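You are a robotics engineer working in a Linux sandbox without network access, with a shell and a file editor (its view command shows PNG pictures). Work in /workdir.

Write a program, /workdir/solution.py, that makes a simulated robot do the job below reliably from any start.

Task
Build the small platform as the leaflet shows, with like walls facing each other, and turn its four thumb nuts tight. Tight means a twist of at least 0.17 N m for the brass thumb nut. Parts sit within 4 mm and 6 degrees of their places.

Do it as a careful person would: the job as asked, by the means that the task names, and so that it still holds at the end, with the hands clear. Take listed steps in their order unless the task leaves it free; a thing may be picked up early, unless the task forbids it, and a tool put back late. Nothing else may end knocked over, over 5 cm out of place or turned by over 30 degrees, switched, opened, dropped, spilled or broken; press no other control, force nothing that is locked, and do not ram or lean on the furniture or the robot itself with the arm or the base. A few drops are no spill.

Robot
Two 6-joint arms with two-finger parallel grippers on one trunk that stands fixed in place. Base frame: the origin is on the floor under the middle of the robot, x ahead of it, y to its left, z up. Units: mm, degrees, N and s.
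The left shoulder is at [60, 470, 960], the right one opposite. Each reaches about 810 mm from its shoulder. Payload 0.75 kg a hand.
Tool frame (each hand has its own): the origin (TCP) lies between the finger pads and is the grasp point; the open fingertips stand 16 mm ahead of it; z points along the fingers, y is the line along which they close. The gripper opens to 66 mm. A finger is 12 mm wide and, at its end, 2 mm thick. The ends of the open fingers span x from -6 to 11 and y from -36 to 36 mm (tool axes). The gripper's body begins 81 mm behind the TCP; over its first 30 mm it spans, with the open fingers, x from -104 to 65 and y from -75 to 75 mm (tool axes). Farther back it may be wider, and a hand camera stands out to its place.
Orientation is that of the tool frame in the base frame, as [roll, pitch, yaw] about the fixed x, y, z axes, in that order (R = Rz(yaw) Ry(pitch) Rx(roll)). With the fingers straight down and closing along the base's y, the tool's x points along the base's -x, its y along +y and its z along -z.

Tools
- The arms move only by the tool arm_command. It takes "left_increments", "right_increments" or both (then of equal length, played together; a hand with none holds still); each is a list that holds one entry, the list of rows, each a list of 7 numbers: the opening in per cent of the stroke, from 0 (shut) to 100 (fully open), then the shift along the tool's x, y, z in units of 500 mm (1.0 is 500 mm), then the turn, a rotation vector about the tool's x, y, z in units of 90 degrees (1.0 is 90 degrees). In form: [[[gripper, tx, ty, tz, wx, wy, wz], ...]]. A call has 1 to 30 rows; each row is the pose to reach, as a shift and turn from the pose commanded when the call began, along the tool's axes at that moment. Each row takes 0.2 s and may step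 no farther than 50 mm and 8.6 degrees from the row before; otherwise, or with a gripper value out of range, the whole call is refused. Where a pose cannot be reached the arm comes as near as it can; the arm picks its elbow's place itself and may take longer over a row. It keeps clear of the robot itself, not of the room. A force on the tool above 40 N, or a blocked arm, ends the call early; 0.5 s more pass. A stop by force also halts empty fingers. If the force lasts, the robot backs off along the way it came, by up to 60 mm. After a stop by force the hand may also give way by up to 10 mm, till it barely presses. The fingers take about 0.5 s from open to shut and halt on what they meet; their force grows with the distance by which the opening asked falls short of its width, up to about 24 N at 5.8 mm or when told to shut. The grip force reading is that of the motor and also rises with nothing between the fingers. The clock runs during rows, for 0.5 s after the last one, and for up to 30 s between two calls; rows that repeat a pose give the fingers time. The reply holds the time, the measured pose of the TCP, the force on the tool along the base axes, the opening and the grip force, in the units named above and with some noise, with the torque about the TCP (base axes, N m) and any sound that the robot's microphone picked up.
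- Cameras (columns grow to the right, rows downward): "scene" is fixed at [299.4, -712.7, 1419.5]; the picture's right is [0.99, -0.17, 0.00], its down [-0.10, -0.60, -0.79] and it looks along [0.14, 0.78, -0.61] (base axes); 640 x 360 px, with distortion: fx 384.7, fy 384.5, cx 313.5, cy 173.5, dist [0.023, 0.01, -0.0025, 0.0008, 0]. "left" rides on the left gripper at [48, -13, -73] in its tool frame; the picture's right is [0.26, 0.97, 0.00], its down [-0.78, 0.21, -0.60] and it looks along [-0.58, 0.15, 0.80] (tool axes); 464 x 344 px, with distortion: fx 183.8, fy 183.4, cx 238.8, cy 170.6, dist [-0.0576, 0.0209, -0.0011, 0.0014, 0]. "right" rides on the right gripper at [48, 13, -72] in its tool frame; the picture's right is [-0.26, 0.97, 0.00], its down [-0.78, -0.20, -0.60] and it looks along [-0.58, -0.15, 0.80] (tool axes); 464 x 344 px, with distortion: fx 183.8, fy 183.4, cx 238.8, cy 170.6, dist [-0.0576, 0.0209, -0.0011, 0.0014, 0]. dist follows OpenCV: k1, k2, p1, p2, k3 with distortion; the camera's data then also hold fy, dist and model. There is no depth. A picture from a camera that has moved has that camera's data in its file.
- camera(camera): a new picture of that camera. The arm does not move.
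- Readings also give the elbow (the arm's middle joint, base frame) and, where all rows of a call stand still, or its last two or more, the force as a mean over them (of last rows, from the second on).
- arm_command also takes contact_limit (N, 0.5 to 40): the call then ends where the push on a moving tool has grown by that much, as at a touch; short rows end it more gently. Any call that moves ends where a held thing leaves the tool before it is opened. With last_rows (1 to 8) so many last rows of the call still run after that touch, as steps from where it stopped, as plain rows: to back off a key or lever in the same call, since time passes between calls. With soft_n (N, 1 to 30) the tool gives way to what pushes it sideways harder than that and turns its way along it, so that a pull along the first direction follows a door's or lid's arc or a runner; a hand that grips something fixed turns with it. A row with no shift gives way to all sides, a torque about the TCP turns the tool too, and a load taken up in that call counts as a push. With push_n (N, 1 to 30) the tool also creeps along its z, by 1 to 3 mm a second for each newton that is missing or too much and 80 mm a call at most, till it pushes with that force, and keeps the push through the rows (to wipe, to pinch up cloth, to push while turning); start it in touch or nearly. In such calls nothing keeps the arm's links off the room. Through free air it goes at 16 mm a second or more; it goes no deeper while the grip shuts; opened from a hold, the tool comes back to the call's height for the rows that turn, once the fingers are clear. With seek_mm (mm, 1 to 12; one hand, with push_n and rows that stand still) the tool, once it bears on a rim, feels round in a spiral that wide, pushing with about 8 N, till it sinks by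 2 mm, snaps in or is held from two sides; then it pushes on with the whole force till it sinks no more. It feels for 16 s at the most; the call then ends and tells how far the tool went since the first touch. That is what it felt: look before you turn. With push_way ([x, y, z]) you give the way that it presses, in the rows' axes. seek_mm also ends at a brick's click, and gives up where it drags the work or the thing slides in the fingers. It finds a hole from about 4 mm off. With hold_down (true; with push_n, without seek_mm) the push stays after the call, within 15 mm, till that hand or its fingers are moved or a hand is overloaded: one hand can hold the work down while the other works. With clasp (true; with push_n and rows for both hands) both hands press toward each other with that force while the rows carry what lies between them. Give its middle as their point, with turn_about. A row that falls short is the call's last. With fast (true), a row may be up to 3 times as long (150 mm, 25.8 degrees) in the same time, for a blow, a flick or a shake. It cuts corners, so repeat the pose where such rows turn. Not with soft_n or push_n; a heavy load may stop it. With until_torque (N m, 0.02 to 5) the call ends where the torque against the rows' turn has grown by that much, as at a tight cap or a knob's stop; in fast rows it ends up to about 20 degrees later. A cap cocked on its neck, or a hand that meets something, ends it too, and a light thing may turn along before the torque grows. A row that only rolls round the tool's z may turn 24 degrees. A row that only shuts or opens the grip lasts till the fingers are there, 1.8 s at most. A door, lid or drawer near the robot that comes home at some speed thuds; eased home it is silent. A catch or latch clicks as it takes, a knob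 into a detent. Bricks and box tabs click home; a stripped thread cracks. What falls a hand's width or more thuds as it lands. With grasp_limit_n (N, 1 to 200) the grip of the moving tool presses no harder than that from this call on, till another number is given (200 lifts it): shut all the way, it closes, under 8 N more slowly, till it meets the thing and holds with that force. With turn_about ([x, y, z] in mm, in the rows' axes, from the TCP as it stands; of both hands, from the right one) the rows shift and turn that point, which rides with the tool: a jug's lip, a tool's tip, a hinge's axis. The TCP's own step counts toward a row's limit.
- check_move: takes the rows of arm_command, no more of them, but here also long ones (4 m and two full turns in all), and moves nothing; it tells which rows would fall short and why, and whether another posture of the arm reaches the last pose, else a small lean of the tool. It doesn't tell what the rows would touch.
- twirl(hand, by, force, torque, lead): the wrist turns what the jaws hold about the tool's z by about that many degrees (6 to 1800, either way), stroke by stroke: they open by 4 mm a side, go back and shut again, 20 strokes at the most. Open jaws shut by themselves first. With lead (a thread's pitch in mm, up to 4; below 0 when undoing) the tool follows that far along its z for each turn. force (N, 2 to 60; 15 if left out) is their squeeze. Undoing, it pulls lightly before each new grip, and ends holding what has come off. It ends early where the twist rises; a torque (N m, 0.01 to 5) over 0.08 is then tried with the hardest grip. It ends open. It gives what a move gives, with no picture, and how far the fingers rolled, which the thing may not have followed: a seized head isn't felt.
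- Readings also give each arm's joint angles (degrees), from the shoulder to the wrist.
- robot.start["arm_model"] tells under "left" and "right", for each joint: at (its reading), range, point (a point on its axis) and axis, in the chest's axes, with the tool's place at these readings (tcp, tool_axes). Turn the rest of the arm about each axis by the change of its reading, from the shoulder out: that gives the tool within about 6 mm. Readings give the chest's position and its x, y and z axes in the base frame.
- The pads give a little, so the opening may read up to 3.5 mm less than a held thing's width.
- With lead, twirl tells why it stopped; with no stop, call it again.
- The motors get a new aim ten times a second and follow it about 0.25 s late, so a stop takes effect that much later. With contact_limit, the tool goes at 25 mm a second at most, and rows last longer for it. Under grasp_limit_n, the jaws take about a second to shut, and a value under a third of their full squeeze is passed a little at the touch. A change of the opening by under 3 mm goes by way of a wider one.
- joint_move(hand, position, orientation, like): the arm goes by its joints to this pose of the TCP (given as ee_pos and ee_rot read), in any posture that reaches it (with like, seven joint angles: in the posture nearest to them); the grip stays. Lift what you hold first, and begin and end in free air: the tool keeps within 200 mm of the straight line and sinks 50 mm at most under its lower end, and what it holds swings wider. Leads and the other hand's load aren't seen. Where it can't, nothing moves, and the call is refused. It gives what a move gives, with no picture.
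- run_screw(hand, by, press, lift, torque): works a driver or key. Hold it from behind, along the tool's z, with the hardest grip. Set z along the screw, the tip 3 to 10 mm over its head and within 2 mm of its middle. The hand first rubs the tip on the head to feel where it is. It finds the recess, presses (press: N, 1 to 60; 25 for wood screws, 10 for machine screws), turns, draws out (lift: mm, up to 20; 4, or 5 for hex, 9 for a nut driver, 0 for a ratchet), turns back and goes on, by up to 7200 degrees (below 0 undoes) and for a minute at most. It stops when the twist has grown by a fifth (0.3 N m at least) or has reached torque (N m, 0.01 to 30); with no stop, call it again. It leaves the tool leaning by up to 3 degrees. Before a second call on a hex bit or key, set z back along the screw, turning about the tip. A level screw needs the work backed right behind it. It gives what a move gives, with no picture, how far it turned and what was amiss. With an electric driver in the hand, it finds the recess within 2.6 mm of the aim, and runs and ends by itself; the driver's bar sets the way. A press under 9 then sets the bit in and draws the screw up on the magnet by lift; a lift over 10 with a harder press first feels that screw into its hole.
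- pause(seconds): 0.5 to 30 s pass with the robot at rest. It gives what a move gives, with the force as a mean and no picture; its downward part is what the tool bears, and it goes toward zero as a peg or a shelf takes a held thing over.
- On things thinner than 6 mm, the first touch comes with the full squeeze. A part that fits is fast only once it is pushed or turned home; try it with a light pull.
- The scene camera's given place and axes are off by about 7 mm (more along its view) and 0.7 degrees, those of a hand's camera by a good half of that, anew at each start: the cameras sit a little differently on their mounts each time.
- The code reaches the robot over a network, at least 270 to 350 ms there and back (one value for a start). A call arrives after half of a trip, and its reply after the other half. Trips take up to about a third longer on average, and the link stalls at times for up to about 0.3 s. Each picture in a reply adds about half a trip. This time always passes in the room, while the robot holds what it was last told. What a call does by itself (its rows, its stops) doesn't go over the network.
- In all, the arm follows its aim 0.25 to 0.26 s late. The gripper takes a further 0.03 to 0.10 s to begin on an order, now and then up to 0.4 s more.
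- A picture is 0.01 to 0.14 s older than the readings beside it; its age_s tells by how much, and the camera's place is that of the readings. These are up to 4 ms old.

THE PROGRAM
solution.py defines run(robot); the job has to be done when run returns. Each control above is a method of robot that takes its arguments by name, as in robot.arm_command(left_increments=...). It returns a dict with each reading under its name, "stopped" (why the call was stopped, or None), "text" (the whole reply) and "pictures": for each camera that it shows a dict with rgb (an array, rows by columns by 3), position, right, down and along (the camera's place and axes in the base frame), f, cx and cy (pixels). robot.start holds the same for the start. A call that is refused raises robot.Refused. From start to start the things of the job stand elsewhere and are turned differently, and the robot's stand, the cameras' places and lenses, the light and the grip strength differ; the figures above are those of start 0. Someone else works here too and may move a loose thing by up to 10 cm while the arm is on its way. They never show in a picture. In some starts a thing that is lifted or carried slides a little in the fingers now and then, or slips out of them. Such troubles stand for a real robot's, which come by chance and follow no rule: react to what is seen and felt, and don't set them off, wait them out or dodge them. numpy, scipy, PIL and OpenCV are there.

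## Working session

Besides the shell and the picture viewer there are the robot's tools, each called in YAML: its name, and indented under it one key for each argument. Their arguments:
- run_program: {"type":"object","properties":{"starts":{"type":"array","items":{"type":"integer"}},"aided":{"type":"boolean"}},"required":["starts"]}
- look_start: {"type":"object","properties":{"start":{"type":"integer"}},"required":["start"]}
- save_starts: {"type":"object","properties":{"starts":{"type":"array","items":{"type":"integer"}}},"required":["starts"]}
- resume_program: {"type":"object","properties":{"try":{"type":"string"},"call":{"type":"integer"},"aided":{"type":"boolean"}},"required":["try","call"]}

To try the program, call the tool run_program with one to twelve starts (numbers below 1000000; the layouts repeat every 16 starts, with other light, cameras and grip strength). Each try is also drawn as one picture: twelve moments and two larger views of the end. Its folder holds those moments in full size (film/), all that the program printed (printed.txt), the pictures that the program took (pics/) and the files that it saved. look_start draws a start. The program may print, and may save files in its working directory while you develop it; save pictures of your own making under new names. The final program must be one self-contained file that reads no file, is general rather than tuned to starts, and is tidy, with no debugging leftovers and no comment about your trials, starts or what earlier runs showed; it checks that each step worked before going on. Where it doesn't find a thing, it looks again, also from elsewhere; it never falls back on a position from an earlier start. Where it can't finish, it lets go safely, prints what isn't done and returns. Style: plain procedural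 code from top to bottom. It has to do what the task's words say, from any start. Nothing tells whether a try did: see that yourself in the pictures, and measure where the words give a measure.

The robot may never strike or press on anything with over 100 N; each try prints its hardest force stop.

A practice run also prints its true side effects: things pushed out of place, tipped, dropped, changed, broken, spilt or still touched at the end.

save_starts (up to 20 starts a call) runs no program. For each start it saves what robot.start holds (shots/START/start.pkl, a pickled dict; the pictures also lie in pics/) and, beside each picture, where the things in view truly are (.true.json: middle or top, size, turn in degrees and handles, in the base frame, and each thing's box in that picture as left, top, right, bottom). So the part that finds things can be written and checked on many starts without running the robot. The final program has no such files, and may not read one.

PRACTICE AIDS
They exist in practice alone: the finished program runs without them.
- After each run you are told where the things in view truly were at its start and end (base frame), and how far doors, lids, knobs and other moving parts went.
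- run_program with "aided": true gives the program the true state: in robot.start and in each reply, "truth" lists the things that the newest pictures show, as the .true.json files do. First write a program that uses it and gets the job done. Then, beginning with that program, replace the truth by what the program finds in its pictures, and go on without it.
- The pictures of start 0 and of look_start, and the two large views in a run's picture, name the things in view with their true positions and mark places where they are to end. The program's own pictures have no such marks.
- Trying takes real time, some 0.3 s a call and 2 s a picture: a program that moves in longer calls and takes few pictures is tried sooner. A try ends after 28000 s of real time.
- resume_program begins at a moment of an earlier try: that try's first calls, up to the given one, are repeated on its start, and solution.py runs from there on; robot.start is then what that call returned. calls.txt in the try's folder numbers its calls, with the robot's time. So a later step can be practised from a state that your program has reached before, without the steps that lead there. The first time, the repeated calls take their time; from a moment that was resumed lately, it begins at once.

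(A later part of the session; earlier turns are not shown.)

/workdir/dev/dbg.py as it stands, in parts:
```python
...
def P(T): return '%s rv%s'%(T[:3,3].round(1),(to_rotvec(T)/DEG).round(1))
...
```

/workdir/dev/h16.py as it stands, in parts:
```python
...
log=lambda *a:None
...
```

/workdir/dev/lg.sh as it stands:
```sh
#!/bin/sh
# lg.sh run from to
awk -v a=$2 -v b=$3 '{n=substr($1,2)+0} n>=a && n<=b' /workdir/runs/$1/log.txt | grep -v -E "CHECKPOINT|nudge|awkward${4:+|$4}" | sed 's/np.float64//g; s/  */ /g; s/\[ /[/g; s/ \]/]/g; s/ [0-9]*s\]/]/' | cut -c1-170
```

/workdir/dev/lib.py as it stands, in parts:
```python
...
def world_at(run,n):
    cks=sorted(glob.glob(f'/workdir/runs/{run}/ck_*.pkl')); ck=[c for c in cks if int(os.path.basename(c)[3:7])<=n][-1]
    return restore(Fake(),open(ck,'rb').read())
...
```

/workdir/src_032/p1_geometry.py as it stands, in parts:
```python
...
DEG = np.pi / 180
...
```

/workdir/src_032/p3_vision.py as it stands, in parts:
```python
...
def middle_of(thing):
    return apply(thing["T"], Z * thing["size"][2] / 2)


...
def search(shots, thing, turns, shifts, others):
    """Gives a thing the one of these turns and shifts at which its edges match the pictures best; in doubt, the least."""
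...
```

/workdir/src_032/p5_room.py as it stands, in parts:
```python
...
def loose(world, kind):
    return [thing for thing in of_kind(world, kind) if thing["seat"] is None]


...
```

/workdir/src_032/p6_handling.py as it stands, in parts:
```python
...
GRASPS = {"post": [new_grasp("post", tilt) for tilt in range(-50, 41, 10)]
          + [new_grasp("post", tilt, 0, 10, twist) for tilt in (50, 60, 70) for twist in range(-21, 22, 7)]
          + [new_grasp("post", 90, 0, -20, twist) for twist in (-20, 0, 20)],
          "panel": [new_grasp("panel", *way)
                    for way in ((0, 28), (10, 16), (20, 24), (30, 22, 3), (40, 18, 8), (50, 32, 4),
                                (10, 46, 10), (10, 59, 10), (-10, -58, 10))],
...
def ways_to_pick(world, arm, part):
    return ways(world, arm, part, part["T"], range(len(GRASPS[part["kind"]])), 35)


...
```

run_program:
  starts: [64,65,66,67,68,69,70,71,72,73]
  aided: true

```text
start 64: the program ran to its end; ended at 1525 s after 633 calls; force stops 0; side effects: none; picture: runs/033_start64/film.png
truly, at the start (base frame, mm): platform base middle [629.0, 114.0, 805.0], turned 162.0 degrees; slotted post middle [703.0, -185.0, 790.0], turned 110.0 degrees; slotted post middle [462.0, -140.0, 790.0], turned 53.0 degrees; slotted post middle [384.0, -180.0, 790.0], turned 93.0 degrees; slotted post middle [464.0, -2.0, 790.0], turned -15.0 degrees; white wall panel middle [534.0, 441.0, 795.0], turned 1.0 degrees; black wall panel middle [535.0, 401.0, 795.0], turned 1.0 degrees; black wall panel middle [536.0, 321.0, 795.0], turned 1.0 degrees; white wall panel middle [536.0, 361.0, 795.0], turned 1.0 degrees; top plate middle [570.0, -277.0, 759.0], turned -88.0 degrees; brass thumb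 nut middle [445.0, 96.0, 748.0], turned 90.0 degrees; brass thumb nut middle [451.0, 163.0, 748.0], turned -175.0 degrees; brass thumb nut middle [540.0, -81.0, 748.0], turned 131.0 degrees; brass thumb nut middle [557.0, -146.0, 748.0], turned 67.0 degrees; panel rack middle [535.0, 381.0, 755.0], turned -89.0 degrees
truly, at the end (base frame, mm): platform base middle [415.0, 33.0, 805.0], turned -177.0 degrees; slotted post middle [714.0, -266.0, 752.0], turned -81.0 degrees; slotted post middle [486.0, -30.0, 800.0], turned 3.0 degrees; slotted post middle [351.0, -38.0, 800.0], turned -177.0 degrees; slotted post middle [394.0, -71.0, 752.0], turned -86.0 degrees; white wall panel middle [534.0, 441.0, 795.0], turned 1.0 degrees; black wall panel middle [535.0, 401.0, 795.0], turned 1.0 degrees; black wall panel middle [536.0, 321.0, 795.0], turned 1.0 degrees; white wall panel middle [536.0, 361.0, 795.0], turned 1.0 degrees; top plate middle [570.0, -277.0, 759.0], turned -88.0 degrees; brass thumb nut middle [415.0, 278.0, 748.0], turned 151.0 degrees; brass thumb nut middle [373.0, 380.0, 752.0], turned -17.0 degrees; brass thumb nut middle [412.0, -381.0, 748.0], turned 63.0 degrees; brass thumb nut middle [557.0, -146.0, 748.0], turned 67.0 degrees; panel rack middle [535.0, 381.0, 755.0], turned -89.0 degrees
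Setback: practice drop.
Setback: practice drop.
Setback: practice drop.
Setback: practice drop.
Setback: no post is to be had for the next step.
Setback: no post is to be had for the next step.
Setback: no post is to be had for the next step.
Setback: no post is to be had for the next step.
Not done: posts to set: 2, panels to set: 4, plates to set: 1, nuts to set: 4, nuts to tighten: 4

start 65: the program ran to its end; ended at 1561 s after 625 calls; force stops 0; side effects: kit post on the floor; picture: runs/033_start65/film.png
truly, at the start (base frame, mm): platform base middle [498.0, -3.0, 805.0], turned 142.0 degrees; slotted post middle [288.0, -148.0, 790.0], turned -106.0 degrees; slotted post middle [389.0, -251.0, 790.0], turned 4.0 degrees; slotted post middle [440.0, -168.0, 790.0], turned -29.0 degrees; slotted post middle [459.0, -223.0, 790.0], turned -137.0 degrees; white wall panel middle [500.0, 317.0, 795.0], turned -9.0 degrees; black wall panel middle [494.0, 278.0, 795.0], turned -9.0 degrees; black wall panel middle [481.0, 199.0, 795.0], turned -9.0 degrees; white wall panel middle [488.0, 238.0, 795.0], turned -9.0 degrees; top plate middle [467.0, -384.0, 759.0], turned -76.0 degrees; brass thumb nut middle [295.0, 294.0, 748.0], turned -32.0 degrees; brass thumb nut middle [302.0, 89.0, 748.0], turned 166.0 degrees; brass thumb nut middle [293.0, -310.0, 748.0], turned -9.0 degrees; brass thumb nut middle [556.0, -199.0, 748.0], turned -97.0 degrees; panel rack middle [491.0, 258.0, 755.0], turned -99.0 degrees; plate rest middle [467.0, -384.0, 748.0], turned -76.0 degrees
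truly, at the end (base frame, mm): platform base middle [329.0, 41.0, 805.0], turned 173.0 degrees; slotted post middle [389.0, -33.0, 800.0], turned -97.0 degrees; slotted post middle [270.0, 116.0, 800.0], turned -6.0 degrees; slotted post middle [254.0, -17.0, 800.0], turned -7.0 degrees; white wall panel middle [500.0, 317.0, 795.0], turned -9.0 degrees; black wall panel middle [494.0, 278.0, 795.0], turned -9.0 degrees; black wall panel middle [481.0, 199.0, 795.0], turned -9.0 degrees; white wall panel middle [488.0, 238.0, 795.0], turned -9.0 degrees; top plate middle [467.0, -384.0, 759.0], turned -76.0 degrees; brass thumb nut middle [357.0, 368.0, 752.0], turned 161.0 degrees; brass thumb nut middle [293.0, -310.0, 748.0], turned -9.0 degrees; brass thumb nut middle [556.0, -199.0, 748.0], turned -97.0 degrees; plate rest middle [467.0, -384.0, 748.0], turned -76.0 degrees; panel rack middle [491.0, 258.0, 755.0], turned -99.0 degrees
Setback: practice drop.
Setback: practice drop.
Setback: practice drop.
Setback: no post is to be had for the next step.
Setback: no post is to be had for the next step.
Setback: no post is to be had for the next step.
Setback: no post is to be had for the next step.
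Setback: no post is to be had for the next step.
Not done: posts to set: 1, panels to set: 4, plates to set: 1, nuts to set: 4, nuts to tighten: 4

start 66: the program ran to its end; ended at 3047 s after 1506 calls; force stops 0; side effects: none; picture: runs/033_start66/film.png
truly, at the start (base frame, mm): platform base middle [525.0, 31.0, 805.0], turned 178.0 degrees; slotted post middle [622.0, 176.0, 790.0], turned -140.0 degrees; slotted post middle [360.0, -82.0, 790.0], turned -99.0 degrees; slotted post middle [343.0, 18.0, 790.0], turned 69.0 degrees; slotted post middle [340.0, -168.0, 790.0], turned -85.0 degrees; white wall panel middle [514.0, 323.0, 795.0], turned -20.0 degrees; black wall panel middle [501.0, 286.0, 795.0], turned -20.0 degrees; black wall panel middle [473.0, 211.0, 795.0], turned -20.0 degrees; white wall panel middle [487.0, 248.0, 795.0], turned -20.0 degrees; top plate middle [557.0, -303.0, 759.0], turned -122.0 degrees; brass thumb nut middle [430.0, 434.0, 748.0], turned -143.0 degrees; brass thumb nut middle [345.0, 383.0, 748.0], turned 100.0 degrees; brass thumb nut middle [354.0, -353.0, 748.0], turned -8.0 degrees; brass thumb nut middle [667.0, -157.0, 748.0], turned -138.0 degrees; panel rack middle [494.0, 267.0, 755.0], turned -110.0 degrees
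truly, at the end (base frame, mm): platform base middle [361.0, 17.0, 805.0], turned -104.0 degrees; slotted post middle [443.0, 66.0, 800.0], turned -104.0 degrees; slotted post middle [410.0, -65.0, 800.0], turned -104.0 degrees; slotted post middle [312.0, 99.0, 800.0], turned -105.0 degrees; slotted post middle [279.0, -32.0, 800.0], turned -14.0 degrees; white wall panel middle [377.0, 83.0, 801.0], turned -14.0 degrees; black wall panel middle [296.0, 34.0, 801.0], turned -104.0 degrees; black wall panel middle [427.0, 2.0, 801.0], turned -104.0 degrees; white wall panel middle [345.0, -49.0, 801.0], turned -14.0 degrees; top plate middle [362.0, 17.0, 853.0], turned -14.0 degrees; brass thumb nut middle [312.0, 99.0, 864.0], turned 101.0 degrees; brass thumb nut middle [443.0, 66.0, 864.0], turned 13.0 degrees; brass thumb nut middle [279.0, -32.0, 864.0], turned -27.0 degrees; brass thumb nut middle [410.0, -65.0, 864.0], turned -48.0 degrees; panel rack middle [494.0, 267.0, 755.0], turned -110.0 degrees; plate rest middle [557.0, -302.0, 748.0], turned -122.0 degrees
Setback: practice drop.
Setback: practice drop.
Setback: practice drop.
Setback: practice drop.
Setback: practice drop.
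Done. Twist on the nuts, N m: 0.25, 0.30, 0.25, 0.29

start 67: the program ran to its end; ended at 1408 s after 576 calls; force stops 0; side effects: none; picture: runs/033_start67/film.png
truly, at the start (base frame, mm): platform base middle [468.0, 16.0, 805.0], turned -94.0 degrees; slotted post middle [531.0, -173.0, 790.0], turned 3.0 degrees; slotted post middle [487.0, -118.0, 790.0], turned 44.0 degrees; slotted post middle [350.0, -306.0, 790.0], turned -78.0 degrees; slotted post middle [283.0, -86.0, 790.0], turned -30.0 degrees; white wall panel middle [408.0, 288.0, 795.0], turned -1.0 degrees; black wall panel middle [407.0, 248.0, 795.0], turned -1.0 degrees; black wall panel middle [406.0, 168.0, 795.0], turned -1.0 degrees; white wall panel middle [407.0, 208.0, 795.0], turned -1.0 degrees; top plate middle [570.0, -403.0, 759.0], turned -102.0 degrees; brass thumb nut middle [318.0, 55.0, 748.0], turned 40.0 degrees; brass thumb nut middle [526.0, 153.0, 748.0], turned -131.0 degrees; brass thumb nut middle [640.0, -161.0, 748.0], turned 88.0 degrees; brass thumb nut middle [591.0, -193.0, 748.0], turned 31.0 degrees; plate rest middle [570.0, -403.0, 748.0], turned -102.0 degrees; panel rack middle [407.0, 228.0, 755.0], turned -91.0 degrees
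truly, at the end (base frame, mm): platform base middle [348.0, 25.0, 805.0], turned -30.0 degrees; slotted post middle [591.0, -135.0, 752.0], turned -134.0 degrees; slotted post middle [371.0, -67.0, 800.0], turned 59.0 degrees; slotted post middle [256.0, 1.0, 800.0], turned -31.0 degrees; slotted post middle [324.0, 117.0, 800.0], turned -30.0 degrees; white wall panel middle [408.0, 288.0, 795.0], turned -1.0 degrees; black wall panel middle [407.0, 248.0, 795.0], turned -1.0 degrees; black wall panel middle [406.0, 168.0, 795.0], turned -1.0 degrees; white wall panel middle [407.0, 208.0, 795.0], turned -1.0 degrees; top plate middle [570.0, -403.0, 759.0], turned -102.0 degrees; brass thumb nut middle [572.0, 251.0, 752.0], turned -23.0 degrees; brass thumb nut middle [526.0, 153.0, 748.0], turned -131.0 degrees; brass thumb nut middle [649.0, -164.0, 748.0], turned 92.0 degrees; brass thumb nut middle [591.0, -193.0, 748.0], turned 31.0 degrees; panel rack middle [407.0, 228.0, 755.0], turned -91.0 degrees; plate rest middle [570.0, -403.0, 748.0], turned -102.0 degrees
Setback: practice drop.
Setback: the nut is not in the fingers.
Setback: practice drop.
Setback: no post is to be had for the next step.
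Setback: no post is to be had for the next step.
Setback: no post is to be had for the next step.
Setback: no post is to be had for the next step.
Setback: no post is to be had for the next step.
Not done: posts to set: 1, panels to set: 4, plates to set: 1, nuts to set: 4, nuts to tighten: 4

start 68: the program ran to its end; ended at 1639 s after 697 calls; force stops 0; side effects: none; picture: runs/033_start68/film.png
truly, at the start (base frame, mm): platform base middle [553.0, 23.0, 805.0], turned 24.0 degrees; slotted post middle [461.0, -166.0, 790.0], turned 40.0 degrees; slotted post middle [636.0, -173.0, 790.0], turned 15.0 degrees; slotted post middle [392.0, -8.0, 790.0], turned -132.0 degrees; slotted post middle [767.0, -235.0, 790.0], turned -83.0 degrees; white wall panel middle [555.0, 324.0, 795.0], turned -14.0 degrees; black wall panel middle [545.0, 285.0, 795.0], turned -14.0 degrees; black wall panel middle [526.0, 207.0, 795.0], turned -14.0 degrees; white wall panel middle [536.0, 246.0, 795.0], turned -14.0 degrees; top plate middle [405.0, -382.0, 759.0], turned -62.0 degrees; brass thumb nut middle [419.0, 223.0, 748.0], turned -162.0 degrees; brass thumb nut middle [354.0, 226.0, 748.0], turned 55.0 degrees; brass thumb nut middle [331.0, 125.0, 748.0], turned -174.0 degrees; brass thumb nut middle [367.0, 68.0, 748.0], turned 73.0 degrees; panel rack middle [540.0, 266.0, 755.0], turned -104.0 degrees; plate rest middle [405.0, -382.0, 748.0], turned -62.0 degrees
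truly, at the end (base frame, mm): platform base middle [390.0, 8.0, 805.0], turned 79.0 degrees; slotted post middle [311.0, -45.0, 800.0], turned 79.0 degrees; slotted post middle [337.0, 87.0, 800.0], turned 79.0 degrees; slotted post middle [156.0, -92.0, 58.0], turned 170.0 degrees; slotted post middle [444.0, -71.0, 800.0], turned -101.0 degrees; white wall panel middle [555.0, 324.0, 795.0], turned -14.0 degrees; black wall panel middle [545.0, 285.0, 795.0], turned -14.0 degrees; black wall panel middle [526.0, 207.0, 795.0], turned -14.0 degrees; white wall panel middle [536.0, 246.0, 795.0], turned -14.0 degrees; top plate middle [405.0, -382.0, 759.0], turned -62.0 degrees; brass thumb nut middle [419.0, 223.0, 748.0], turned -162.0 degrees; brass thumb nut middle [354.0, 226.0, 748.0], turned 55.0 degrees; brass thumb nut middle [393.0, 321.0, 748.0], turned -138.0 degrees; brass thumb nut middle [395.0, 421.0, 752.0], turned 172.0 degrees; plate rest middle [405.0, -382.0, 748.0], turned -62.0 degrees; panel rack middle [540.0, 266.0, 755.0], turned -104.0 degrees
Setback: practice drop.
Setback: practice drop.
Setback: practice drop.
Setback: no post is to be had for the next step.
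Setback: no post is to be had for the next step.
Setback: no post is to be had for the next step.
Setback: no post is to be had for the next step.
Setback: no post is to be had for the next step.
Not done: posts to set: 1, panels to set: 4, plates to set: 1, nuts to set: 4, nuts to tighten: 4

start 69: the program ran to its end; ended at 1556 s after 678 calls; force stops 0; side effects: none; picture: runs/033_start69/film.png
truly, at the start (base frame, mm): platform base middle [554.0, 116.0, 805.0], turned 102.0 degrees; slotted post middle [380.0, -201.0, 790.0], turned -172.0 degrees; slotted post middle [395.0, -142.0, 790.0], turned -93.0 degrees; slotted post middle [315.0, -161.0, 790.0], turned -97.0 degrees; slotted post middle [299.0, 102.0, 790.0], turned 28.0 degrees; white wall panel middle [490.0, 402.0, 795.0], turned -13.0 degrees; black wall panel middle [481.0, 363.0, 795.0], turned -13.0 degrees; black wall panel middle [463.0, 285.0, 795.0], turned -13.0 degrees; white wall panel middle [472.0, 324.0, 795.0], turned -13.0 degrees; top plate middle [395.0, -335.0, 759.0], turned -107.0 degrees; brass thumb nut middle [370.0, 221.0, 748.0], turned -25.0 degrees; brass thumb nut middle [359.0, 380.0, 748.0], turned -175.0 degrees; brass thumb nut middle [502.0, -35.0, 748.0], turned -69.0 degrees; brass thumb nut middle [417.0, -91.0, 748.0], turned -3.0 degrees; panel rack middle [477.0, 344.0, 755.0], turned -103.0 degrees
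truly, at the end (base frame, mm): platform base middle [350.0, 39.0, 805.0], turned 166.0 degrees; slotted post middle [348.0, -538.0, 752.0], turned 2.0 degrees; slotted post middle [268.0, -9.0, 800.0], turned -14.0 degrees; slotted post middle [400.0, -42.0, 800.0], turned 166.0 degrees; slotted post middle [301.0, 122.0, 800.0], turned 76.0 degrees; white wall panel middle [490.0, 402.0, 795.0], turned -13.0 degrees; black wall panel middle [481.0, 363.0, 795.0], turned -13.0 degrees; black wall panel middle [463.0, 285.0, 795.0], turned -13.0 degrees; white wall panel middle [472.0, 324.0, 795.0], turned -13.0 degrees; top plate middle [395.0, -335.0, 759.0], turned -107.0 degrees; brass thumb nut middle [370.0, 221.0, 748.0], turned -25.0 degrees; brass thumb nut middle [359.0, 380.0, 748.0], turned -175.0 degrees; brass thumb nut middle [565.0, -343.0, 748.0], turned -87.0 degrees; brass thumb nut middle [506.0, -182.0, 748.0], turned 108.0 degrees; plate rest middle [395.0, -335.0, 748.0], turned -107.0 degrees; panel rack middle [477.0, 344.0, 755.0], turned -103.0 degrees
Setback: practice drop.
Setback: practice drop.
Setback: practice drop.
Setback: no post is to be had for the next step.
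Setback: no post is to be had for the next step.
Setback: no post is to be had for the next step.
Setback: no post is to be had for the next step.
Setback: no post is to be had for the next step.
Not done: posts to set: 1, panels to set: 4, plates to set: 1, nuts to set: 4, nuts to tighten: 4

start 70: the program ran to its end; ended at 2166 s after 780 calls; force stops 0; side effects: kit post on the floor; picture: runs/033_start70/film.png
truly, at the start (base frame, mm): platform base middle [496.0, 74.0, 805.0], turned -93.0 degrees; slotted post middle [583.0, -118.0, 790.0], turned -43.0 degrees; slotted post middle [463.0, -148.0, 790.0], turned -101.0 degrees; slotted post middle [457.0, 272.0, 790.0], turned 50.0 degrees; slotted post middle [318.0, -38.0, 790.0], turned -111.0 degrees; white wall panel middle [587.0, 365.0, 795.0], turned -4.0 degrees; black wall panel middle [584.0, 326.0, 795.0], turned -4.0 degrees; black wall panel middle [579.0, 246.0, 795.0], turned -4.0 degrees; white wall panel middle [582.0, 286.0, 795.0], turned -4.0 degrees; top plate middle [468.0, -317.0, 759.0], turned -66.0 degrees; brass thumb nut middle [471.0, 375.0, 748.0], turned -131.0 degrees; brass thumb nut middle [401.0, 473.0, 748.0], turned -140.0 degrees; brass thumb nut middle [315.0, 18.0, 748.0], turned -22.0 degrees; brass thumb nut middle [638.0, -31.0, 748.0], turned -75.0 degrees; panel rack middle [583.0, 306.0, 755.0], turned -94.0 degrees
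truly, at the end (base frame, mm): platform base middle [393.0, 18.0, 805.0], turned -100.0 degrees; slotted post middle [448.0, -60.0, 800.0], turned -9.0 degrees; slotted post middle [316.0, -37.0, 800.0], turned -100.0 degrees; slotted post middle [338.0, 96.0, 800.0], turned 80.0 degrees; white wall panel middle [587.0, 365.0, 795.0], turned -4.0 degrees; black wall panel middle [584.0, 326.0, 795.0], turned -4.0 degrees; black wall panel middle [579.0, 246.0, 795.0], turned -4.0 degrees; white wall panel middle [582.0, 286.0, 795.0], turned -4.0 degrees; top plate middle [468.0, -317.0, 759.0], turned -66.0 degrees; brass thumb nut middle [471.0, 375.0, 748.0], turned -131.0 degrees; brass thumb nut middle [401.0, 473.0, 748.0], turned -140.0 degrees; brass thumb nut middle [387.0, 335.0, 752.0], turned 157.0 degrees; brass thumb nut middle [377.0, -160.0, 748.0], turned 60.0 degrees; plate rest middle [468.0, -317.0, 748.0], turned -66.0 degrees; panel rack middle [583.0, 306.0, 755.0], turned -94.0 degrees
Setback: practice drop.
Setback: practice drop.
Setback: no post is to be had for the next step.
Setback: no post is to be had for the next step.
Setback: no post is to be had for the next step.
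Setback: no post is to be had for the next step.
Setback: no post is to be had for the next step.
Not done: posts to set: 1, panels to set: 4, plates to set: 1, nuts to set: 4, nuts to tighten: 4

start 71: the program ran to its end; ended at 2696 s after 1355 calls; force stops 0; side effects: none; picture: runs/033_start71/film.png
truly, at the start (base frame, mm): platform base middle [503.0, 149.0, 805.0], turned 8.0 degrees; slotted post middle [347.0, -40.0, 790.0], turned -85.0 degrees; slotted post middle [302.0, 121.0, 790.0], turned -119.0 degrees; slotted post middle [595.0, 16.0, 790.0], turned -21.0 degrees; slotted post middle [354.0, 232.0, 790.0], turned 131.0 degrees; white wall panel middle [525.0, 441.0, 795.0], turned -12.0 degrees; black wall panel middle [516.0, 402.0, 795.0], turned -12.0 degrees; black wall panel middle [499.0, 324.0, 795.0], turned -12.0 degrees; white wall panel middle [508.0, 363.0, 795.0], turned -12.0 degrees; top plate middle [401.0, -218.0, 759.0], turned -80.0 degrees; brass thumb nut middle [409.0, 314.0, 748.0], turned 96.0 degrees; brass thumb nut middle [321.0, 71.0, 748.0], turned -24.0 degrees; brass thumb nut middle [232.0, -92.0, 748.0], turned 99.0 degrees; brass thumb nut middle [280.0, -43.0, 748.0], turned 31.0 degrees; panel rack middle [512.0, 382.0, 755.0], turned -102.0 degrees; leaflet middle [743.0, 129.0, 873.0], turned -87.0 degrees
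truly, at the end (base frame, mm): platform base middle [330.0, 79.0, 805.0], turned -37.0 degrees; slotted post middle [316.0, 173.0, 800.0], turned -36.0 degrees; slotted post middle [424.0, 92.0, 800.0], turned 143.0 degrees; slotted post middle [343.0, -15.0, 800.0], turned -35.0 degrees; slotted post middle [235.0, 66.0, 800.0], turned -37.0 degrees; white wall panel middle [370.0, 132.0, 801.0], turned -37.0 degrees; black wall panel middle [276.0, 119.0, 801.0], turned -127.0 degrees; black wall panel middle [383.0, 38.0, 801.0], turned -127.0 degrees; white wall panel middle [288.0, 25.0, 801.0], turned -37.0 degrees; top plate middle [329.0, 79.0, 853.0], turned -37.0 degrees; brass thumb nut middle [424.0, 92.0, 864.0], turned 43.0 degrees; brass thumb nut middle [235.0, 66.0, 864.0], turned -35.0 degrees; brass thumb nut middle [316.0, 174.0, 864.0], turned -156.0 degrees; brass thumb nut middle [343.0, -15.0, 864.0], turned -37.0 degrees; panel rack middle [512.0, 382.0, 755.0], turned -102.0 degrees; plate rest middle [401.0, -218.0, 748.0], turned -80.0 degrees
Setback: practice drop.
Setback: practice drop.
Setback: practice drop.
Setback: practice drop.
Setback: practice drop.
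Done. Twist on the nuts, N m: 0.32, 0.31, 0.34, 0.34

start 72: the program ran to its end; ended at 2993 s after 1493 calls; force stops 0; side effects: none; picture: runs/033_start72/film.png
truly, at the start (base frame, mm): platform base middle [570.0, -15.0, 805.0], turned 3.0 degrees; slotted post middle [506.0, -198.0, 790.0], turned 72.0 degrees; slotted post middle [344.0, -258.0, 790.0], turned -20.0 degrees; slotted post middle [696.0, -222.0, 790.0], turned 45.0 degrees; slotted post middle [591.0, -178.0, 790.0], turned 117.0 degrees; white wall panel middle [469.0, 297.0, 795.0], turned 8.0 degrees; black wall panel middle [474.0, 257.0, 795.0], turned 8.0 degrees; black wall panel middle [485.0, 178.0, 795.0], turned 8.0 degrees; white wall panel middle [480.0, 218.0, 795.0], turned 8.0 degrees; top plate middle [396.0, -474.0, 759.0], turned -71.0 degrees; brass thumb nut middle [653.0, 240.0, 748.0], turned -78.0 degrees; brass thumb nut middle [381.0, 217.0, 748.0], turned -50.0 degrees; brass thumb nut middle [373.0, -165.0, 748.0], turned -18.0 degrees; brass thumb nut middle [447.0, -160.0, 748.0], turned -29.0 degrees; panel rack middle [477.0, 238.0, 755.0], turned -82.0 degrees; plate rest middle [396.0, -474.0, 748.0], turned -71.0 degrees
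truly, at the end (base frame, mm): platform base middle [371.0, 9.0, 805.0], turned -90.0 degrees; slotted post middle [438.0, -59.0, 800.0], turned -90.0 degrees; slotted post middle [439.0, 76.0, 800.0], turned 90.0 degrees; slotted post middle [304.0, 76.0, 800.0], turned 89.0 degrees; slotted post middle [303.0, -58.0, 800.0], turned 179.0 degrees; white wall panel middle [370.0, -59.0, 801.0], turned 0.0 degrees; black wall panel middle [304.0, 9.0, 801.0], turned -90.0 degrees; white wall panel middle [372.0, 76.0, 801.0], turned 0.0 degrees; top plate middle [372.0, 9.0, 853.0], turned -1.0 degrees; brass thumb nut middle [439.0, 76.0, 864.0], turned -105.0 degrees; brass thumb nut middle [304.0, 77.0, 864.0], turned -142.0 degrees; brass thumb nut middle [438.0, -59.0, 864.0], turned 78.0 degrees; brass thumb nut middle [303.0, -58.0, 864.0], turned 4.0 degrees; plate rest middle [396.0, -474.0, 748.0], turned -71.0 degrees; panel rack middle [476.0, 239.0, 755.0], turned -82.0 degrees
Setback: practice drop.
Setback: the nut is not in the fingers.
Setback: practice drop.
Setback: practice drop.
Setback: practice drop.
Setback: practice drop.
Done. Twist on the nuts, N m: 0.31, 0.33, 0.35, 0.33

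start 73: the program ran to its end; ended at 2941 s after 1546 calls; force stops 0; side effects: none; picture: runs/033_start73/film.png
truly, at the start (base frame, mm): platform base middle [386.0, 65.0, 805.0], turned 106.0 degrees; slotted post middle [557.0, -198.0, 790.0], turned 131.0 degrees; slotted post middle [519.0, -91.0, 790.0], turned -142.0 degrees; slotted post middle [434.0, -76.0, 790.0], turned 82.0 degrees; slotted post middle [405.0, -122.0, 790.0], turned 176.0 degrees; white wall panel middle [414.0, 397.0, 795.0], turned -18.0 degrees; black wall panel middle [402.0, 358.0, 795.0], turned -18.0 degrees; black wall panel middle [377.0, 282.0, 795.0], turned -18.0 degrees; white wall panel middle [390.0, 320.0, 795.0], turned -18.0 degrees; top plate middle [345.0, -339.0, 759.0], turned -81.0 degrees; brass thumb nut middle [271.0, 208.0, 748.0], turned -91.0 degrees; brass thumb nut middle [526.0, 212.0, 748.0], turned 154.0 degrees; brass thumb nut middle [480.0, -177.0, 748.0], turned 92.0 degrees; brass thumb nut middle [327.0, -146.0, 748.0], turned -57.0 degrees; plate rest middle [345.0, -339.0, 748.0], turned -81.0 degrees; panel rack middle [396.0, 339.0, 755.0], turned -108.0 degrees
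truly, at the end (base frame, mm): platform base middle [296.0, 42.0, 805.0], turned 158.0 degrees; slotted post middle [259.0, 130.0, 800.0], turned 158.0 degrees; slotted post middle [384.0, 80.0, 800.0], turned 160.0 degrees; slotted post middle [334.0, -45.0, 800.0], turned 158.0 degrees; slotted post middle [208.0, 4.0, 800.0], turned 157.0 degrees; white wall panel middle [321.0, 104.0, 801.0], turned -22.0 degrees; black wall panel middle [234.0, 66.0, 801.0], turned -112.0 degrees; black wall panel middle [359.0, 16.0, 801.0], turned -112.0 degrees; white wall panel middle [270.0, -21.0, 801.0], turned -22.0 degrees; top plate middle [295.0, 42.0, 853.0], turned -22.0 degrees; brass thumb nut middle [384.0, 80.0, 864.0], turned -171.0 degrees; brass thumb nut middle [258.0, 130.0, 864.0], turned 80.0 degrees; brass thumb nut middle [334.0, -45.0, 864.0], turned -13.0 degrees; brass thumb nut middle [208.0, 5.0, 864.0], turned -60.0 degrees; plate rest middle [345.0, -339.0, 748.0], turned -81.0 degrees; panel rack middle [396.0, 339.0, 755.0], turned -108.0 degrees
Setback: practice drop.
Setback: practice drop.
Setback: practice drop.
Setback: practice drop.
Setback: the nut is not in the fingers.
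Setback: the nut is not in the fingers.
Setback: the nut is not in the fingers.
Setback: the nut is not in the fingers.
Setback: practice drop.
Done. Twist on the nuts, N m: 0.33, 0.33, 0.25, 0.36
```

```bash
cd /workdir; cat > dev/i2.py <<'E'
import re,glob,sys,numpy as np
for d in sorted(glob.glob('runs/%s_start*'%sys.argv[1])):
    L=open(d+'/log.txt').read().split('\n')
    for i,l in enumerate(L):
        m=re.search(r'\[(\d+) .*DROP (\w+) (\d+) \[(.*?)\]',l)
        if m:
            p=np.array([float(x) for x in m.group(4).split()])
            t=[x for x in L[i:i+12] if 'truth' in x][0]; t=eval(t[t.index('truth')+5:])
            snd=[x[x.index('TEXT')+5:] for x in L[i:i+6] if 'TEXT' in x]
            c=[(round(np.linalg.norm(np.array(a[:2])-p[:2])),np.round(np.array(a)-p).tolist(),round(b)) for a,b in t]
            c=[x for x in c if x[2]>5 or x[0]<45]
            print(d[-2:],m.group(1),m.group(2),m.group(3),p[:2].round(),c,snd[:1])
E
python3 dev/i2.py 033
```

```text
64 69 post 66 [461.  -1.] [(96, [-87.0, 41.0, 12.0], 90)] []
64 131 nut 48 [447. 164.] [(37, [-15.0, 34.0, 8.0], 180)] []
64 249 nut 50 [538. -80.] [(489, [-165.0, 460.0, 12.0], 90), (3, [2.0, -2.0, 8.0], 0)] []
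64 438 post 63 [ 700. -183.] [(84, [14.0, -83.0, 12.0], 90), (326, [-306.0, 112.0, 12.0], 90)] []
65 68 nut 99 [305.  83.] [(47, [29.0, -37.0, 8.0], 180)] ['heard: thud']
65 237 post 95 [ 388. -257.] [(104, [-102.0, 22.0, 12.0], 90)] ['heard: thud']
65 345 post 126 [ 288. -154.] [(180, [54.0, 172.0, -724.0], 90), (81, [-2.0, -81.0, 12.0], 90)] ['heard: thud']
66 73 post 123 [344.  17.] [(30, [22.0, 20.0, 12.0], 90)] ['heard: thud']
66 302 post 123 [623. 175.] [(61, [52.0, -31.0, 12.0], 90)] ['heard: thud']
66 568 plate 130 [ 556. -304.] [(20, [9.0, -18.0, 3.0], 0)] ['heard: thud']
66 680 nut 105 [430. 433.] [(4, [-2.0, 3.0, 8.0], 0)] ['heard: thud']
66 794 nut 80 [ 667. -158.] [(56, [-24.0, 50.0, 8.0], 180)] []
67 68 nut 45 [314.  57.] [(23, [18.0, -15.0, 12.0], 90)] []
67 259 post 66 [ 524. -173.] [(77, [67.0, 38.0, 12.0], 90)] []
68 72 post 65 [388.  -8.] [(94, [-92.0, 16.0, 12.0], 90)] []
68 207 nut 60 [363.  68.] [(47, [0.0, 46.0, 8.0], 180)] []
68 370 post 119 [ 349. -179.] [(212, [-193.0, 87.0, -682.0], 90)] ['heard: thud']
69 91 nut 69 [422. -89.] [(8, [-8.0, -4.0, 8.0], 0)] []
69 213 post 123 [ 386. -198.] [(101, [-99.0, 21.0, 12.0], 90), (106, [-63.0, 85.0, 12.0], 90)] ['heard: thud']
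69 298 post 92 [ 348. -488.] [(50, [-0.0, -50.0, -0.0], 90), (376, [-25.0, 375.0, -0.0], 90)] []
70 70 post 51 [312. -38.] [(354, [-248.0, -253.0, -724.0], 90)] ['heard: thud']
70 163 nut 55 [308.  18.] [(44, [14.0, 42.0, 8.0], 180)] []
71 68 post 71 [355. 231.] [(98, [15.0, 96.0, 12.0], 90)] []
71 198 nut 77 [320.  70.] [] []
71 312 post 79 [389. 500.] [] []
71 682 plate 121 [ 400. -220.] [(9, [2.0, -9.0, 3.0], 0)] ['heard: thud']
71 795 nut 71 [279. -44.] [(405, [300.0, -272.0, 12.0], 90), (1, [-1.0, -0.0, 8.0], 0)] []
72 110 nut 58 [ 443. -159.] [(4, [4.0, 0.0, 8.0], 0)] []
72 264 post 69 [ 503. -197.] [(103, [7.0, -103.0, 12.0], 90)] []
72 452 post 129 [ 504. -349.] [(91, [34.0, 85.0, -0.0], 90)] ['heard: thud']
72 700 plate 114 [ 392. -473.] [(14, [2.0, 13.0, 3.0], 0)] []
72 843 nut 59 [ 372. -239.] [(54, [-34.0, -42.0, 8.0], 180)] []
73 89 post 46 [434. -73.] [(69, [53.0, 45.0, 12.0], 90)] []
73 287 post 51 [519. -88.] [(103, [-66.0, -80.0, 12.0], 90), (184, [-179.0, 40.0, 60.0], 180)] []
73 557 plate 126 [ 346. -337.] [(5, [-5.0, 3.0, 3.0], 0)] []
73 639 nut 80 [525. 214.] [(23, [8.0, -21.0, 12.0], 90)] []
73 934 nut 76 [ 480. -175.] [(49, [46.0, -17.0, 8.0], 180)] []
```

```bash
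cd /workdir; dev/lg.sh 033_start69 200 420 "hint|  grip|  down|again (panel|nut|plate)|  base" | head -70
```

```text
[203] locate left 3 0.89 [355.7 40.8 740.] rv[0. 0. 76.1] moved [5.3 6. 0.] rv[0. 0. 5.1] T(5.7 1.8 0.0 y166 t0)
[203] plan post [(1.5), (2.0), (2.0), (7.3)]
[207] pick post right 0 [385.7 -198.9 740.] rv[0. 0. 99.9] 0.9 [0.6 -0.4 0.] rv[0. 0. -1.3] T(6.0 2.7 0.0 y-172 t0)
[211] shut 24.5 [0.04 -0.11 0.5]
[212] lifted [-1.94 -1.98 32.31]
[213] ===== DROP post 123 [386. -198.3 740.] rv[0. 0. 98.6]
[215] TEXT heard: thud
[217] truth [([287.0, -177.0, 752.0], 90), ([395.0, -142.0, 790.0], 0), ([323.0, -113.0, 752.0], 90), ([385.0, 498.0, 790.0], 0)]
[217] TROUBLE in seat practice drop
[217] TROUBLE practice drop
[226] locate left 3 0.89 [355.7 40.8 740.] rv[0. 0. 76.] moved [-0. 0. 0.] rv[0. 0. -0.1] T(5.7 1.8 0.0 y166 t0)
[264] rack 0.69 [-0.2 -0.2 0.] rv[0. 0. 0.]
[264] again post 0.88 [388.5 500.5 740.] rv[0. 0. 4.] T(3.5 2.5 0.0 y95 t0)
[264] again post 0.45 [323.3 -146.3 740.] rv[0. 0. -8.8] T(0.3 -33.3 38.0 y80 t90)
[264] again post 0.87 [400.5 -139.6 740.] rv[0. 0. 1.] T(5.5 2.4 0.0 y-93 t0)
[264] inspect post 0.39 [-0.51 -0.52 0.81] T(-49.6 104.1 48.8 y80 t90)
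[264] again post 0.43 [262.7 -16.5 750.8] rv[0. 0. 80.1] T(-60.3 96.5 48.8 y80 t90)
[269] pick post right 90 [342.6 -180.5 752.5] rv[-124.3 6.3 124.3] 0.88 [0. 1.3 0.2] rv[-0.1 0. 0.] T(5.5 0.2 0.5 y-96 t90)
[272] shut 24.5 [0.95 0.3 1.06]
[273] lifted [-0.91 -0.61 32.82]
[283] STOPPED arm_command stopped in row 4 (right hand): the force on the tool changed by as much as was asked; the commanded pose now lies on the row's line, as far alon
[283] TEXT stopped in row 4 (right hand): the force on the tool changed by as much as was asked; the commanded pose now lies on the row's line, as far along as the tool g
[288] put [351. -488.7 752.5] rv[30.4 86.2 -30.4] stands 0.77 [0. -0.9 -2.] rv[0.3 0. -0.]
[291] pick post right 50 [349. -488.1 752.5] rv[30.6 86.2 -30.6] 0.85 [0. -0.1 -0.7] rv[0.1 0. -0.] T(7.1 1.7 0.5 y51 t90)
[296] shut 24.5 [0. -0.85 0.27]
[297] lifted [-1.64 -0.2 33.55]
[298] ===== DROP post 92 [348.3 -487.7 752.5] rv[30.7 86.2 -30.7]
[302] truth [([348.0, -538.0, 752.0], 90), ([395.0, -142.0, 790.0], 0), ([323.0, -113.0, 752.0], 90), ([385.0, 498.0, 790.0], 0)]
[302] TROUBLE practice drop
[311] locate left 3 0.89 [355.5 41. 740.] rv[0. 0. 76.1] moved [0.1 0.2 0.] rv[0. 0. 0.] T(5.5 2.0 0.0 y166 t0)
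[349] rack 0.68 [0. 0.1 0.] rv[0. 0. 0.1]
[349] again post 0.88 [388.8 500.6 740.] rv[0. 0. 4.2] T(3.8 2.6 0.0 y95 t0)
[349] again post 0.87 [400.2 -139.3 740.] rv[0. 0. 0.5] T(5.2 2.7 0.0 y-93 t0)
[349] again post 0.44 [349.1 -485.9 752.5] rv[34.6 85.1 -34.6] T(37.0 17.2 0.5 y2 t90)
[349] again post 0.84 [337.2 -62.3 752.5] rv[62.2 -73.5 62.2] T(5.9 1.4 0.5 y80 t90)
[353] pick post right 60 [337.2 -62.3 752.5] rv[76.2 64.5 -76.2] 0.84 [0. -1. -0.3] rv[-0. -0. 0.] T(5.1 1.8 0.5 y80 t90)
[356] shut 24.5 [2.15 -0.93 1.32]
[357] lifted [-0.64 -1.2 32.56]
[371] put [310. -140. 740.] rv[0. 0. -37.2] stands 0.96 [1.6 -0.5 0.] rv[0. 0. -0.6]
[371] plan post [(1.5), (1.5), (2.0), (116.6)]
[374] pick post right 0 [400.2 -139.3 740.] rv[0. 0. 0.5] 0.86 [0.6 0.2 0.] rv[0. 0. -3.6] T(5.8 2.9 0.0 y-93 t0)
[381] shut 24.5 [0.57 0.19 -0.27]
[382] lifted [-1.41 -1.73 31.42]
[395] over [0.02 -0.46 0.94] [3.3 4.9 -0.7]
[397] touch [0.43 0.26 -5.76] [-0.4 -1. -0.9]
[398] first -5.8
[400] second -14.3 [-0.5 -2. -0.8]
[414] locate right 3 0.89 [355.4 41.7 740.] rv[0. 0. 76.] moved [0.4 -0.4 0.] rv[0. 0. -0.1] T(5.4 2.7 0.0 y166 t0)
[414] inspect post 0.86 [-0.04 0.26 0.06] T(5.6 1.8 0.1 y-14 t0)
[414] plan post [(1.5), (2.0), (116.6)]
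[418] pick post left 0 [388.8 500.6 740.] rv[0. 0. 4.2] 0.84 [1.1 -0.2 0.] rv[0. 0. 1.] T(4.8 2.4 0.0 y95 t0)
```

```bash
cd /workdir; sed -n 1,200p dev/lib.py | grep -n "^def " ; grep -n "def world_at" -A14 dev/lib.py; cat dev/h3.py; for s in 64 67 69; do ls runs/033_start$s/ck_* | tail -2; done
```

```text
4:def calls(run):
17:def load(run):
29:def sheet(name,ims,cols=4):
34:def loadcal(st):
39:def show(arms):
42:def series(run,name):
55:def plot(name,panels,W=1500,H=190):
64:def world_at(run,n):
67:def shot_at(run,n,world):
73:def lines(run,pat):
76:def to_mine(run):
85:def holds(run,kind):
92:def true_middle(s,kind,M,near):
64:def world_at(run,n):
65-    cks=sorted(glob.glob(f'/workdir/runs/{run}/ck_*.pkl')); ck=[c for c in cks if int(os.path.basename(c)[3:7])<=n][-1]
66-    return restore(Fake(),open(ck,'rb').read())
67-def shot_at(run,n,world):
68-    if run not in _cache: _cache[run]=calls(run)
69-    cs=_cache[run]; c=[c for c in cs if c['n']==n][0]; before=[b for b in cs if b['n']<n and 't' in b['r']][-1]
70-    cam=c['kw']['camera']; arm=[a for a in world['arms'] if a['name']==cam][0]; take_readings(arm,before['r'])
71-    s=new_shot(arm,dict(c['r']['pictures'][cam],rgb=cv2.imread(c['file'])[...,::-1].copy())); s['truth']=c['r'].get('truth',[]); s['n']=n
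72-    return s
73-def lines(run,pat):
74-    import re
75-    return [(int(l[1:].split()[0]),l.strip()) for l in open(f'/workdir/runs/{run}/log.txt') if l[0]=='[' and re.search(pat,l)]
76-def to_mine(run):
77-    """planar rigid map from the true frame to the run's own frame"""
78-    w=restore(Fake(),open(sorted(glob.glob(f'/workdir/runs/{run}/ck_*'))[0],'rb').read())
__name__='x'
exec(open('/workdir/dev/c1.py').read())
log=lambda *a:None
rng=np.random.default_rng(int(sys.argv[1]))
for trial in range(int(sys.argv[2])):
    st=rng.integers(16); w=true_world(st); kind,post=[('nut','side'),('nut','down'),('post','side')][trial%3]
    p=loose(w,kind)[0]; home=p['T'][:2,3].copy()
    while True:
        xy=home+rng.normal(size=2)*70
        p['T']=flat(*xy,rng.uniform(0,6.3))@(on_its_side(kind) if post=='side' else upside_down(kind))
        pts=apply(p['T'],surface_points(p))
        if pts[:,0].min()>w['near edge'][0] and min(distance_in_plan(pts,t).min() for t in all_but(w,p))>2: break
    room=min(distance_in_plan(pts,t).min() for t in all_but(w,p))
    out=[]; t=time.time()
    for _ in range(5):
        if not toppled(p): out.append('OK'); break
        pl=plan_shift(w,p,w['arms'],())
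        if not pl: out.append('NOPLAN picks=%s'%[len(ways_to_pick(w,a,p)) for a in w['arms']]); break
        a,s,n,T=pl; G=GRASPS[kind][n]['T']; out.append('%s%d'%(a['name'][0],np.arctan2(G[0,2],-G[2,2])/DEG)); p['T']=T
    print(st,kind,post,xy.round(),'room',round(room),*out,'%.0fs'%(time.time()-t),flush=True)
runs/033_start64/ck_0583_go.pkl
runs/033_start64/ck_0630_go.pkl
runs/033_start67/ck_0526_go.pkl
runs/033_start67/ck_0573_go.pkl
runs/033_start69/ck_0628_go.pkl
runs/033_start69/ck_0675_go.pkl
```

```bash
cd /workdir; head -3 dev/lib.py; cat > dev/i3.py <<'E'
exec(open('/workdir/dev/lib.py').read())
def tl(kind,n):
    G=GRASPS[kind][n]['T']; return round(np.arctan2(G[0,2],-G[2,2])/DEG)
for run in sys.argv[1:]:
    w=world_at(run,9999); print(run,'base',P(w['base']['T']),'near',w['near edge'][165].round())
    for p in loose(w,'post')+loose(w,'nut'):
        print(' ',p['kind'],middle_of(p).round(),'axis',p['T'][:3,2].round(2),'shifts',p.get('shifts'),[[tl(p['kind'],n) for n in ways_to_pick(w,a,p)] for a in w['arms']])
E
python3 dev/i3.py 033_start64 033_start67 033_start69
```

```text
import os; os.environ['OPENBLAS_NUM_THREADS']='1'
import glob,pickle,json,sys,time
for f in sorted(glob.glob('/workdir/src/p[0-9]*.py'))+['/workdir/dev/dbg.py']: exec(compile(open(f).read(),f,'exec'))
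033_start64 base [412.4  33.7 740. ] rv[ 0.   0.  93.5] near 318.0
  post [828.  51. 790.] axis [0. 0. 1.] shifts None [[], []]
  post [ 710. -264.  752.] axis [ 0.42 -0.91  0.  ] shifts None [[], []]
  nut [ 555. -144.  748.] axis [0. 0. 1.] shifts None [[], [-40, -25, 0, 12, 24, 36, 50]]
  nut [ 411. -379.  748.] axis [0. 0. 1.] shifts 2 [[], [-40, -25, 0, 12, 24, 36, 50]]
  nut [412. 279. 748.] axis [0. 0. 1.] shifts 1 [[-40, -25, 0, 12, 24, 36, 50], []]
  nut [369. 380. 752.] axis [0.27 0.96 0.  ] shifts 1 [[-130, -90, -40, 50, 65, 90, 115, 140], []]
033_start67 base [343.7  25.9 740. ] rv[ 0.   0.  59.5] near 222.0
  post [ 589. -138.  752.] axis [-0.83 -0.56  0.  ] shifts None [[], []]
  nut [ 643. -163.  748.] axis [0. 0. 1.] shifts None [[], [-40, -25, 24, 36, 50]]
  nut [521. 154. 748.] axis [0. 0. 1.] shifts None [[-25, 0, 12, 24, 36], []]
  nut [ 585. -193.  748.] axis [0. 0. 1.] shifts None [[], [-40, -25, 0, 12, 24, 36, 50]]
  nut [569. 252. 752.] axis [0.36 0.93 0.  ] shifts None [[-130, -90, -40, 50, 65, 90, 115], []]
033_start69 base [355.6  41.2 740. ] rv[ 0.   0.  76.1] near 230.0
  post [711.  23. 752.] axis [ 0.02 -1.    0.  ] shifts None [[], []]
  nut [ 512. -180.  748.] axis [0. 0. 1.] shifts 2 [[], [-40, -25, 0, 12, 24, 36, 50]]
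  nut [375. 223. 748.] axis [0. 0. 1.] shifts None [[-40, -25, 0, 12, 24, 36], []]
  nut [ 571. -340.  748.] axis [0. 0. 1.] shifts 1 [[], [-40, -25, 0, 12, 24, 36, 50]]
  nut [363. 382. 748.] axis [0. 0. 1.] shifts None [[-40, -25, 0, 12, 24, 36, 50], []]
```

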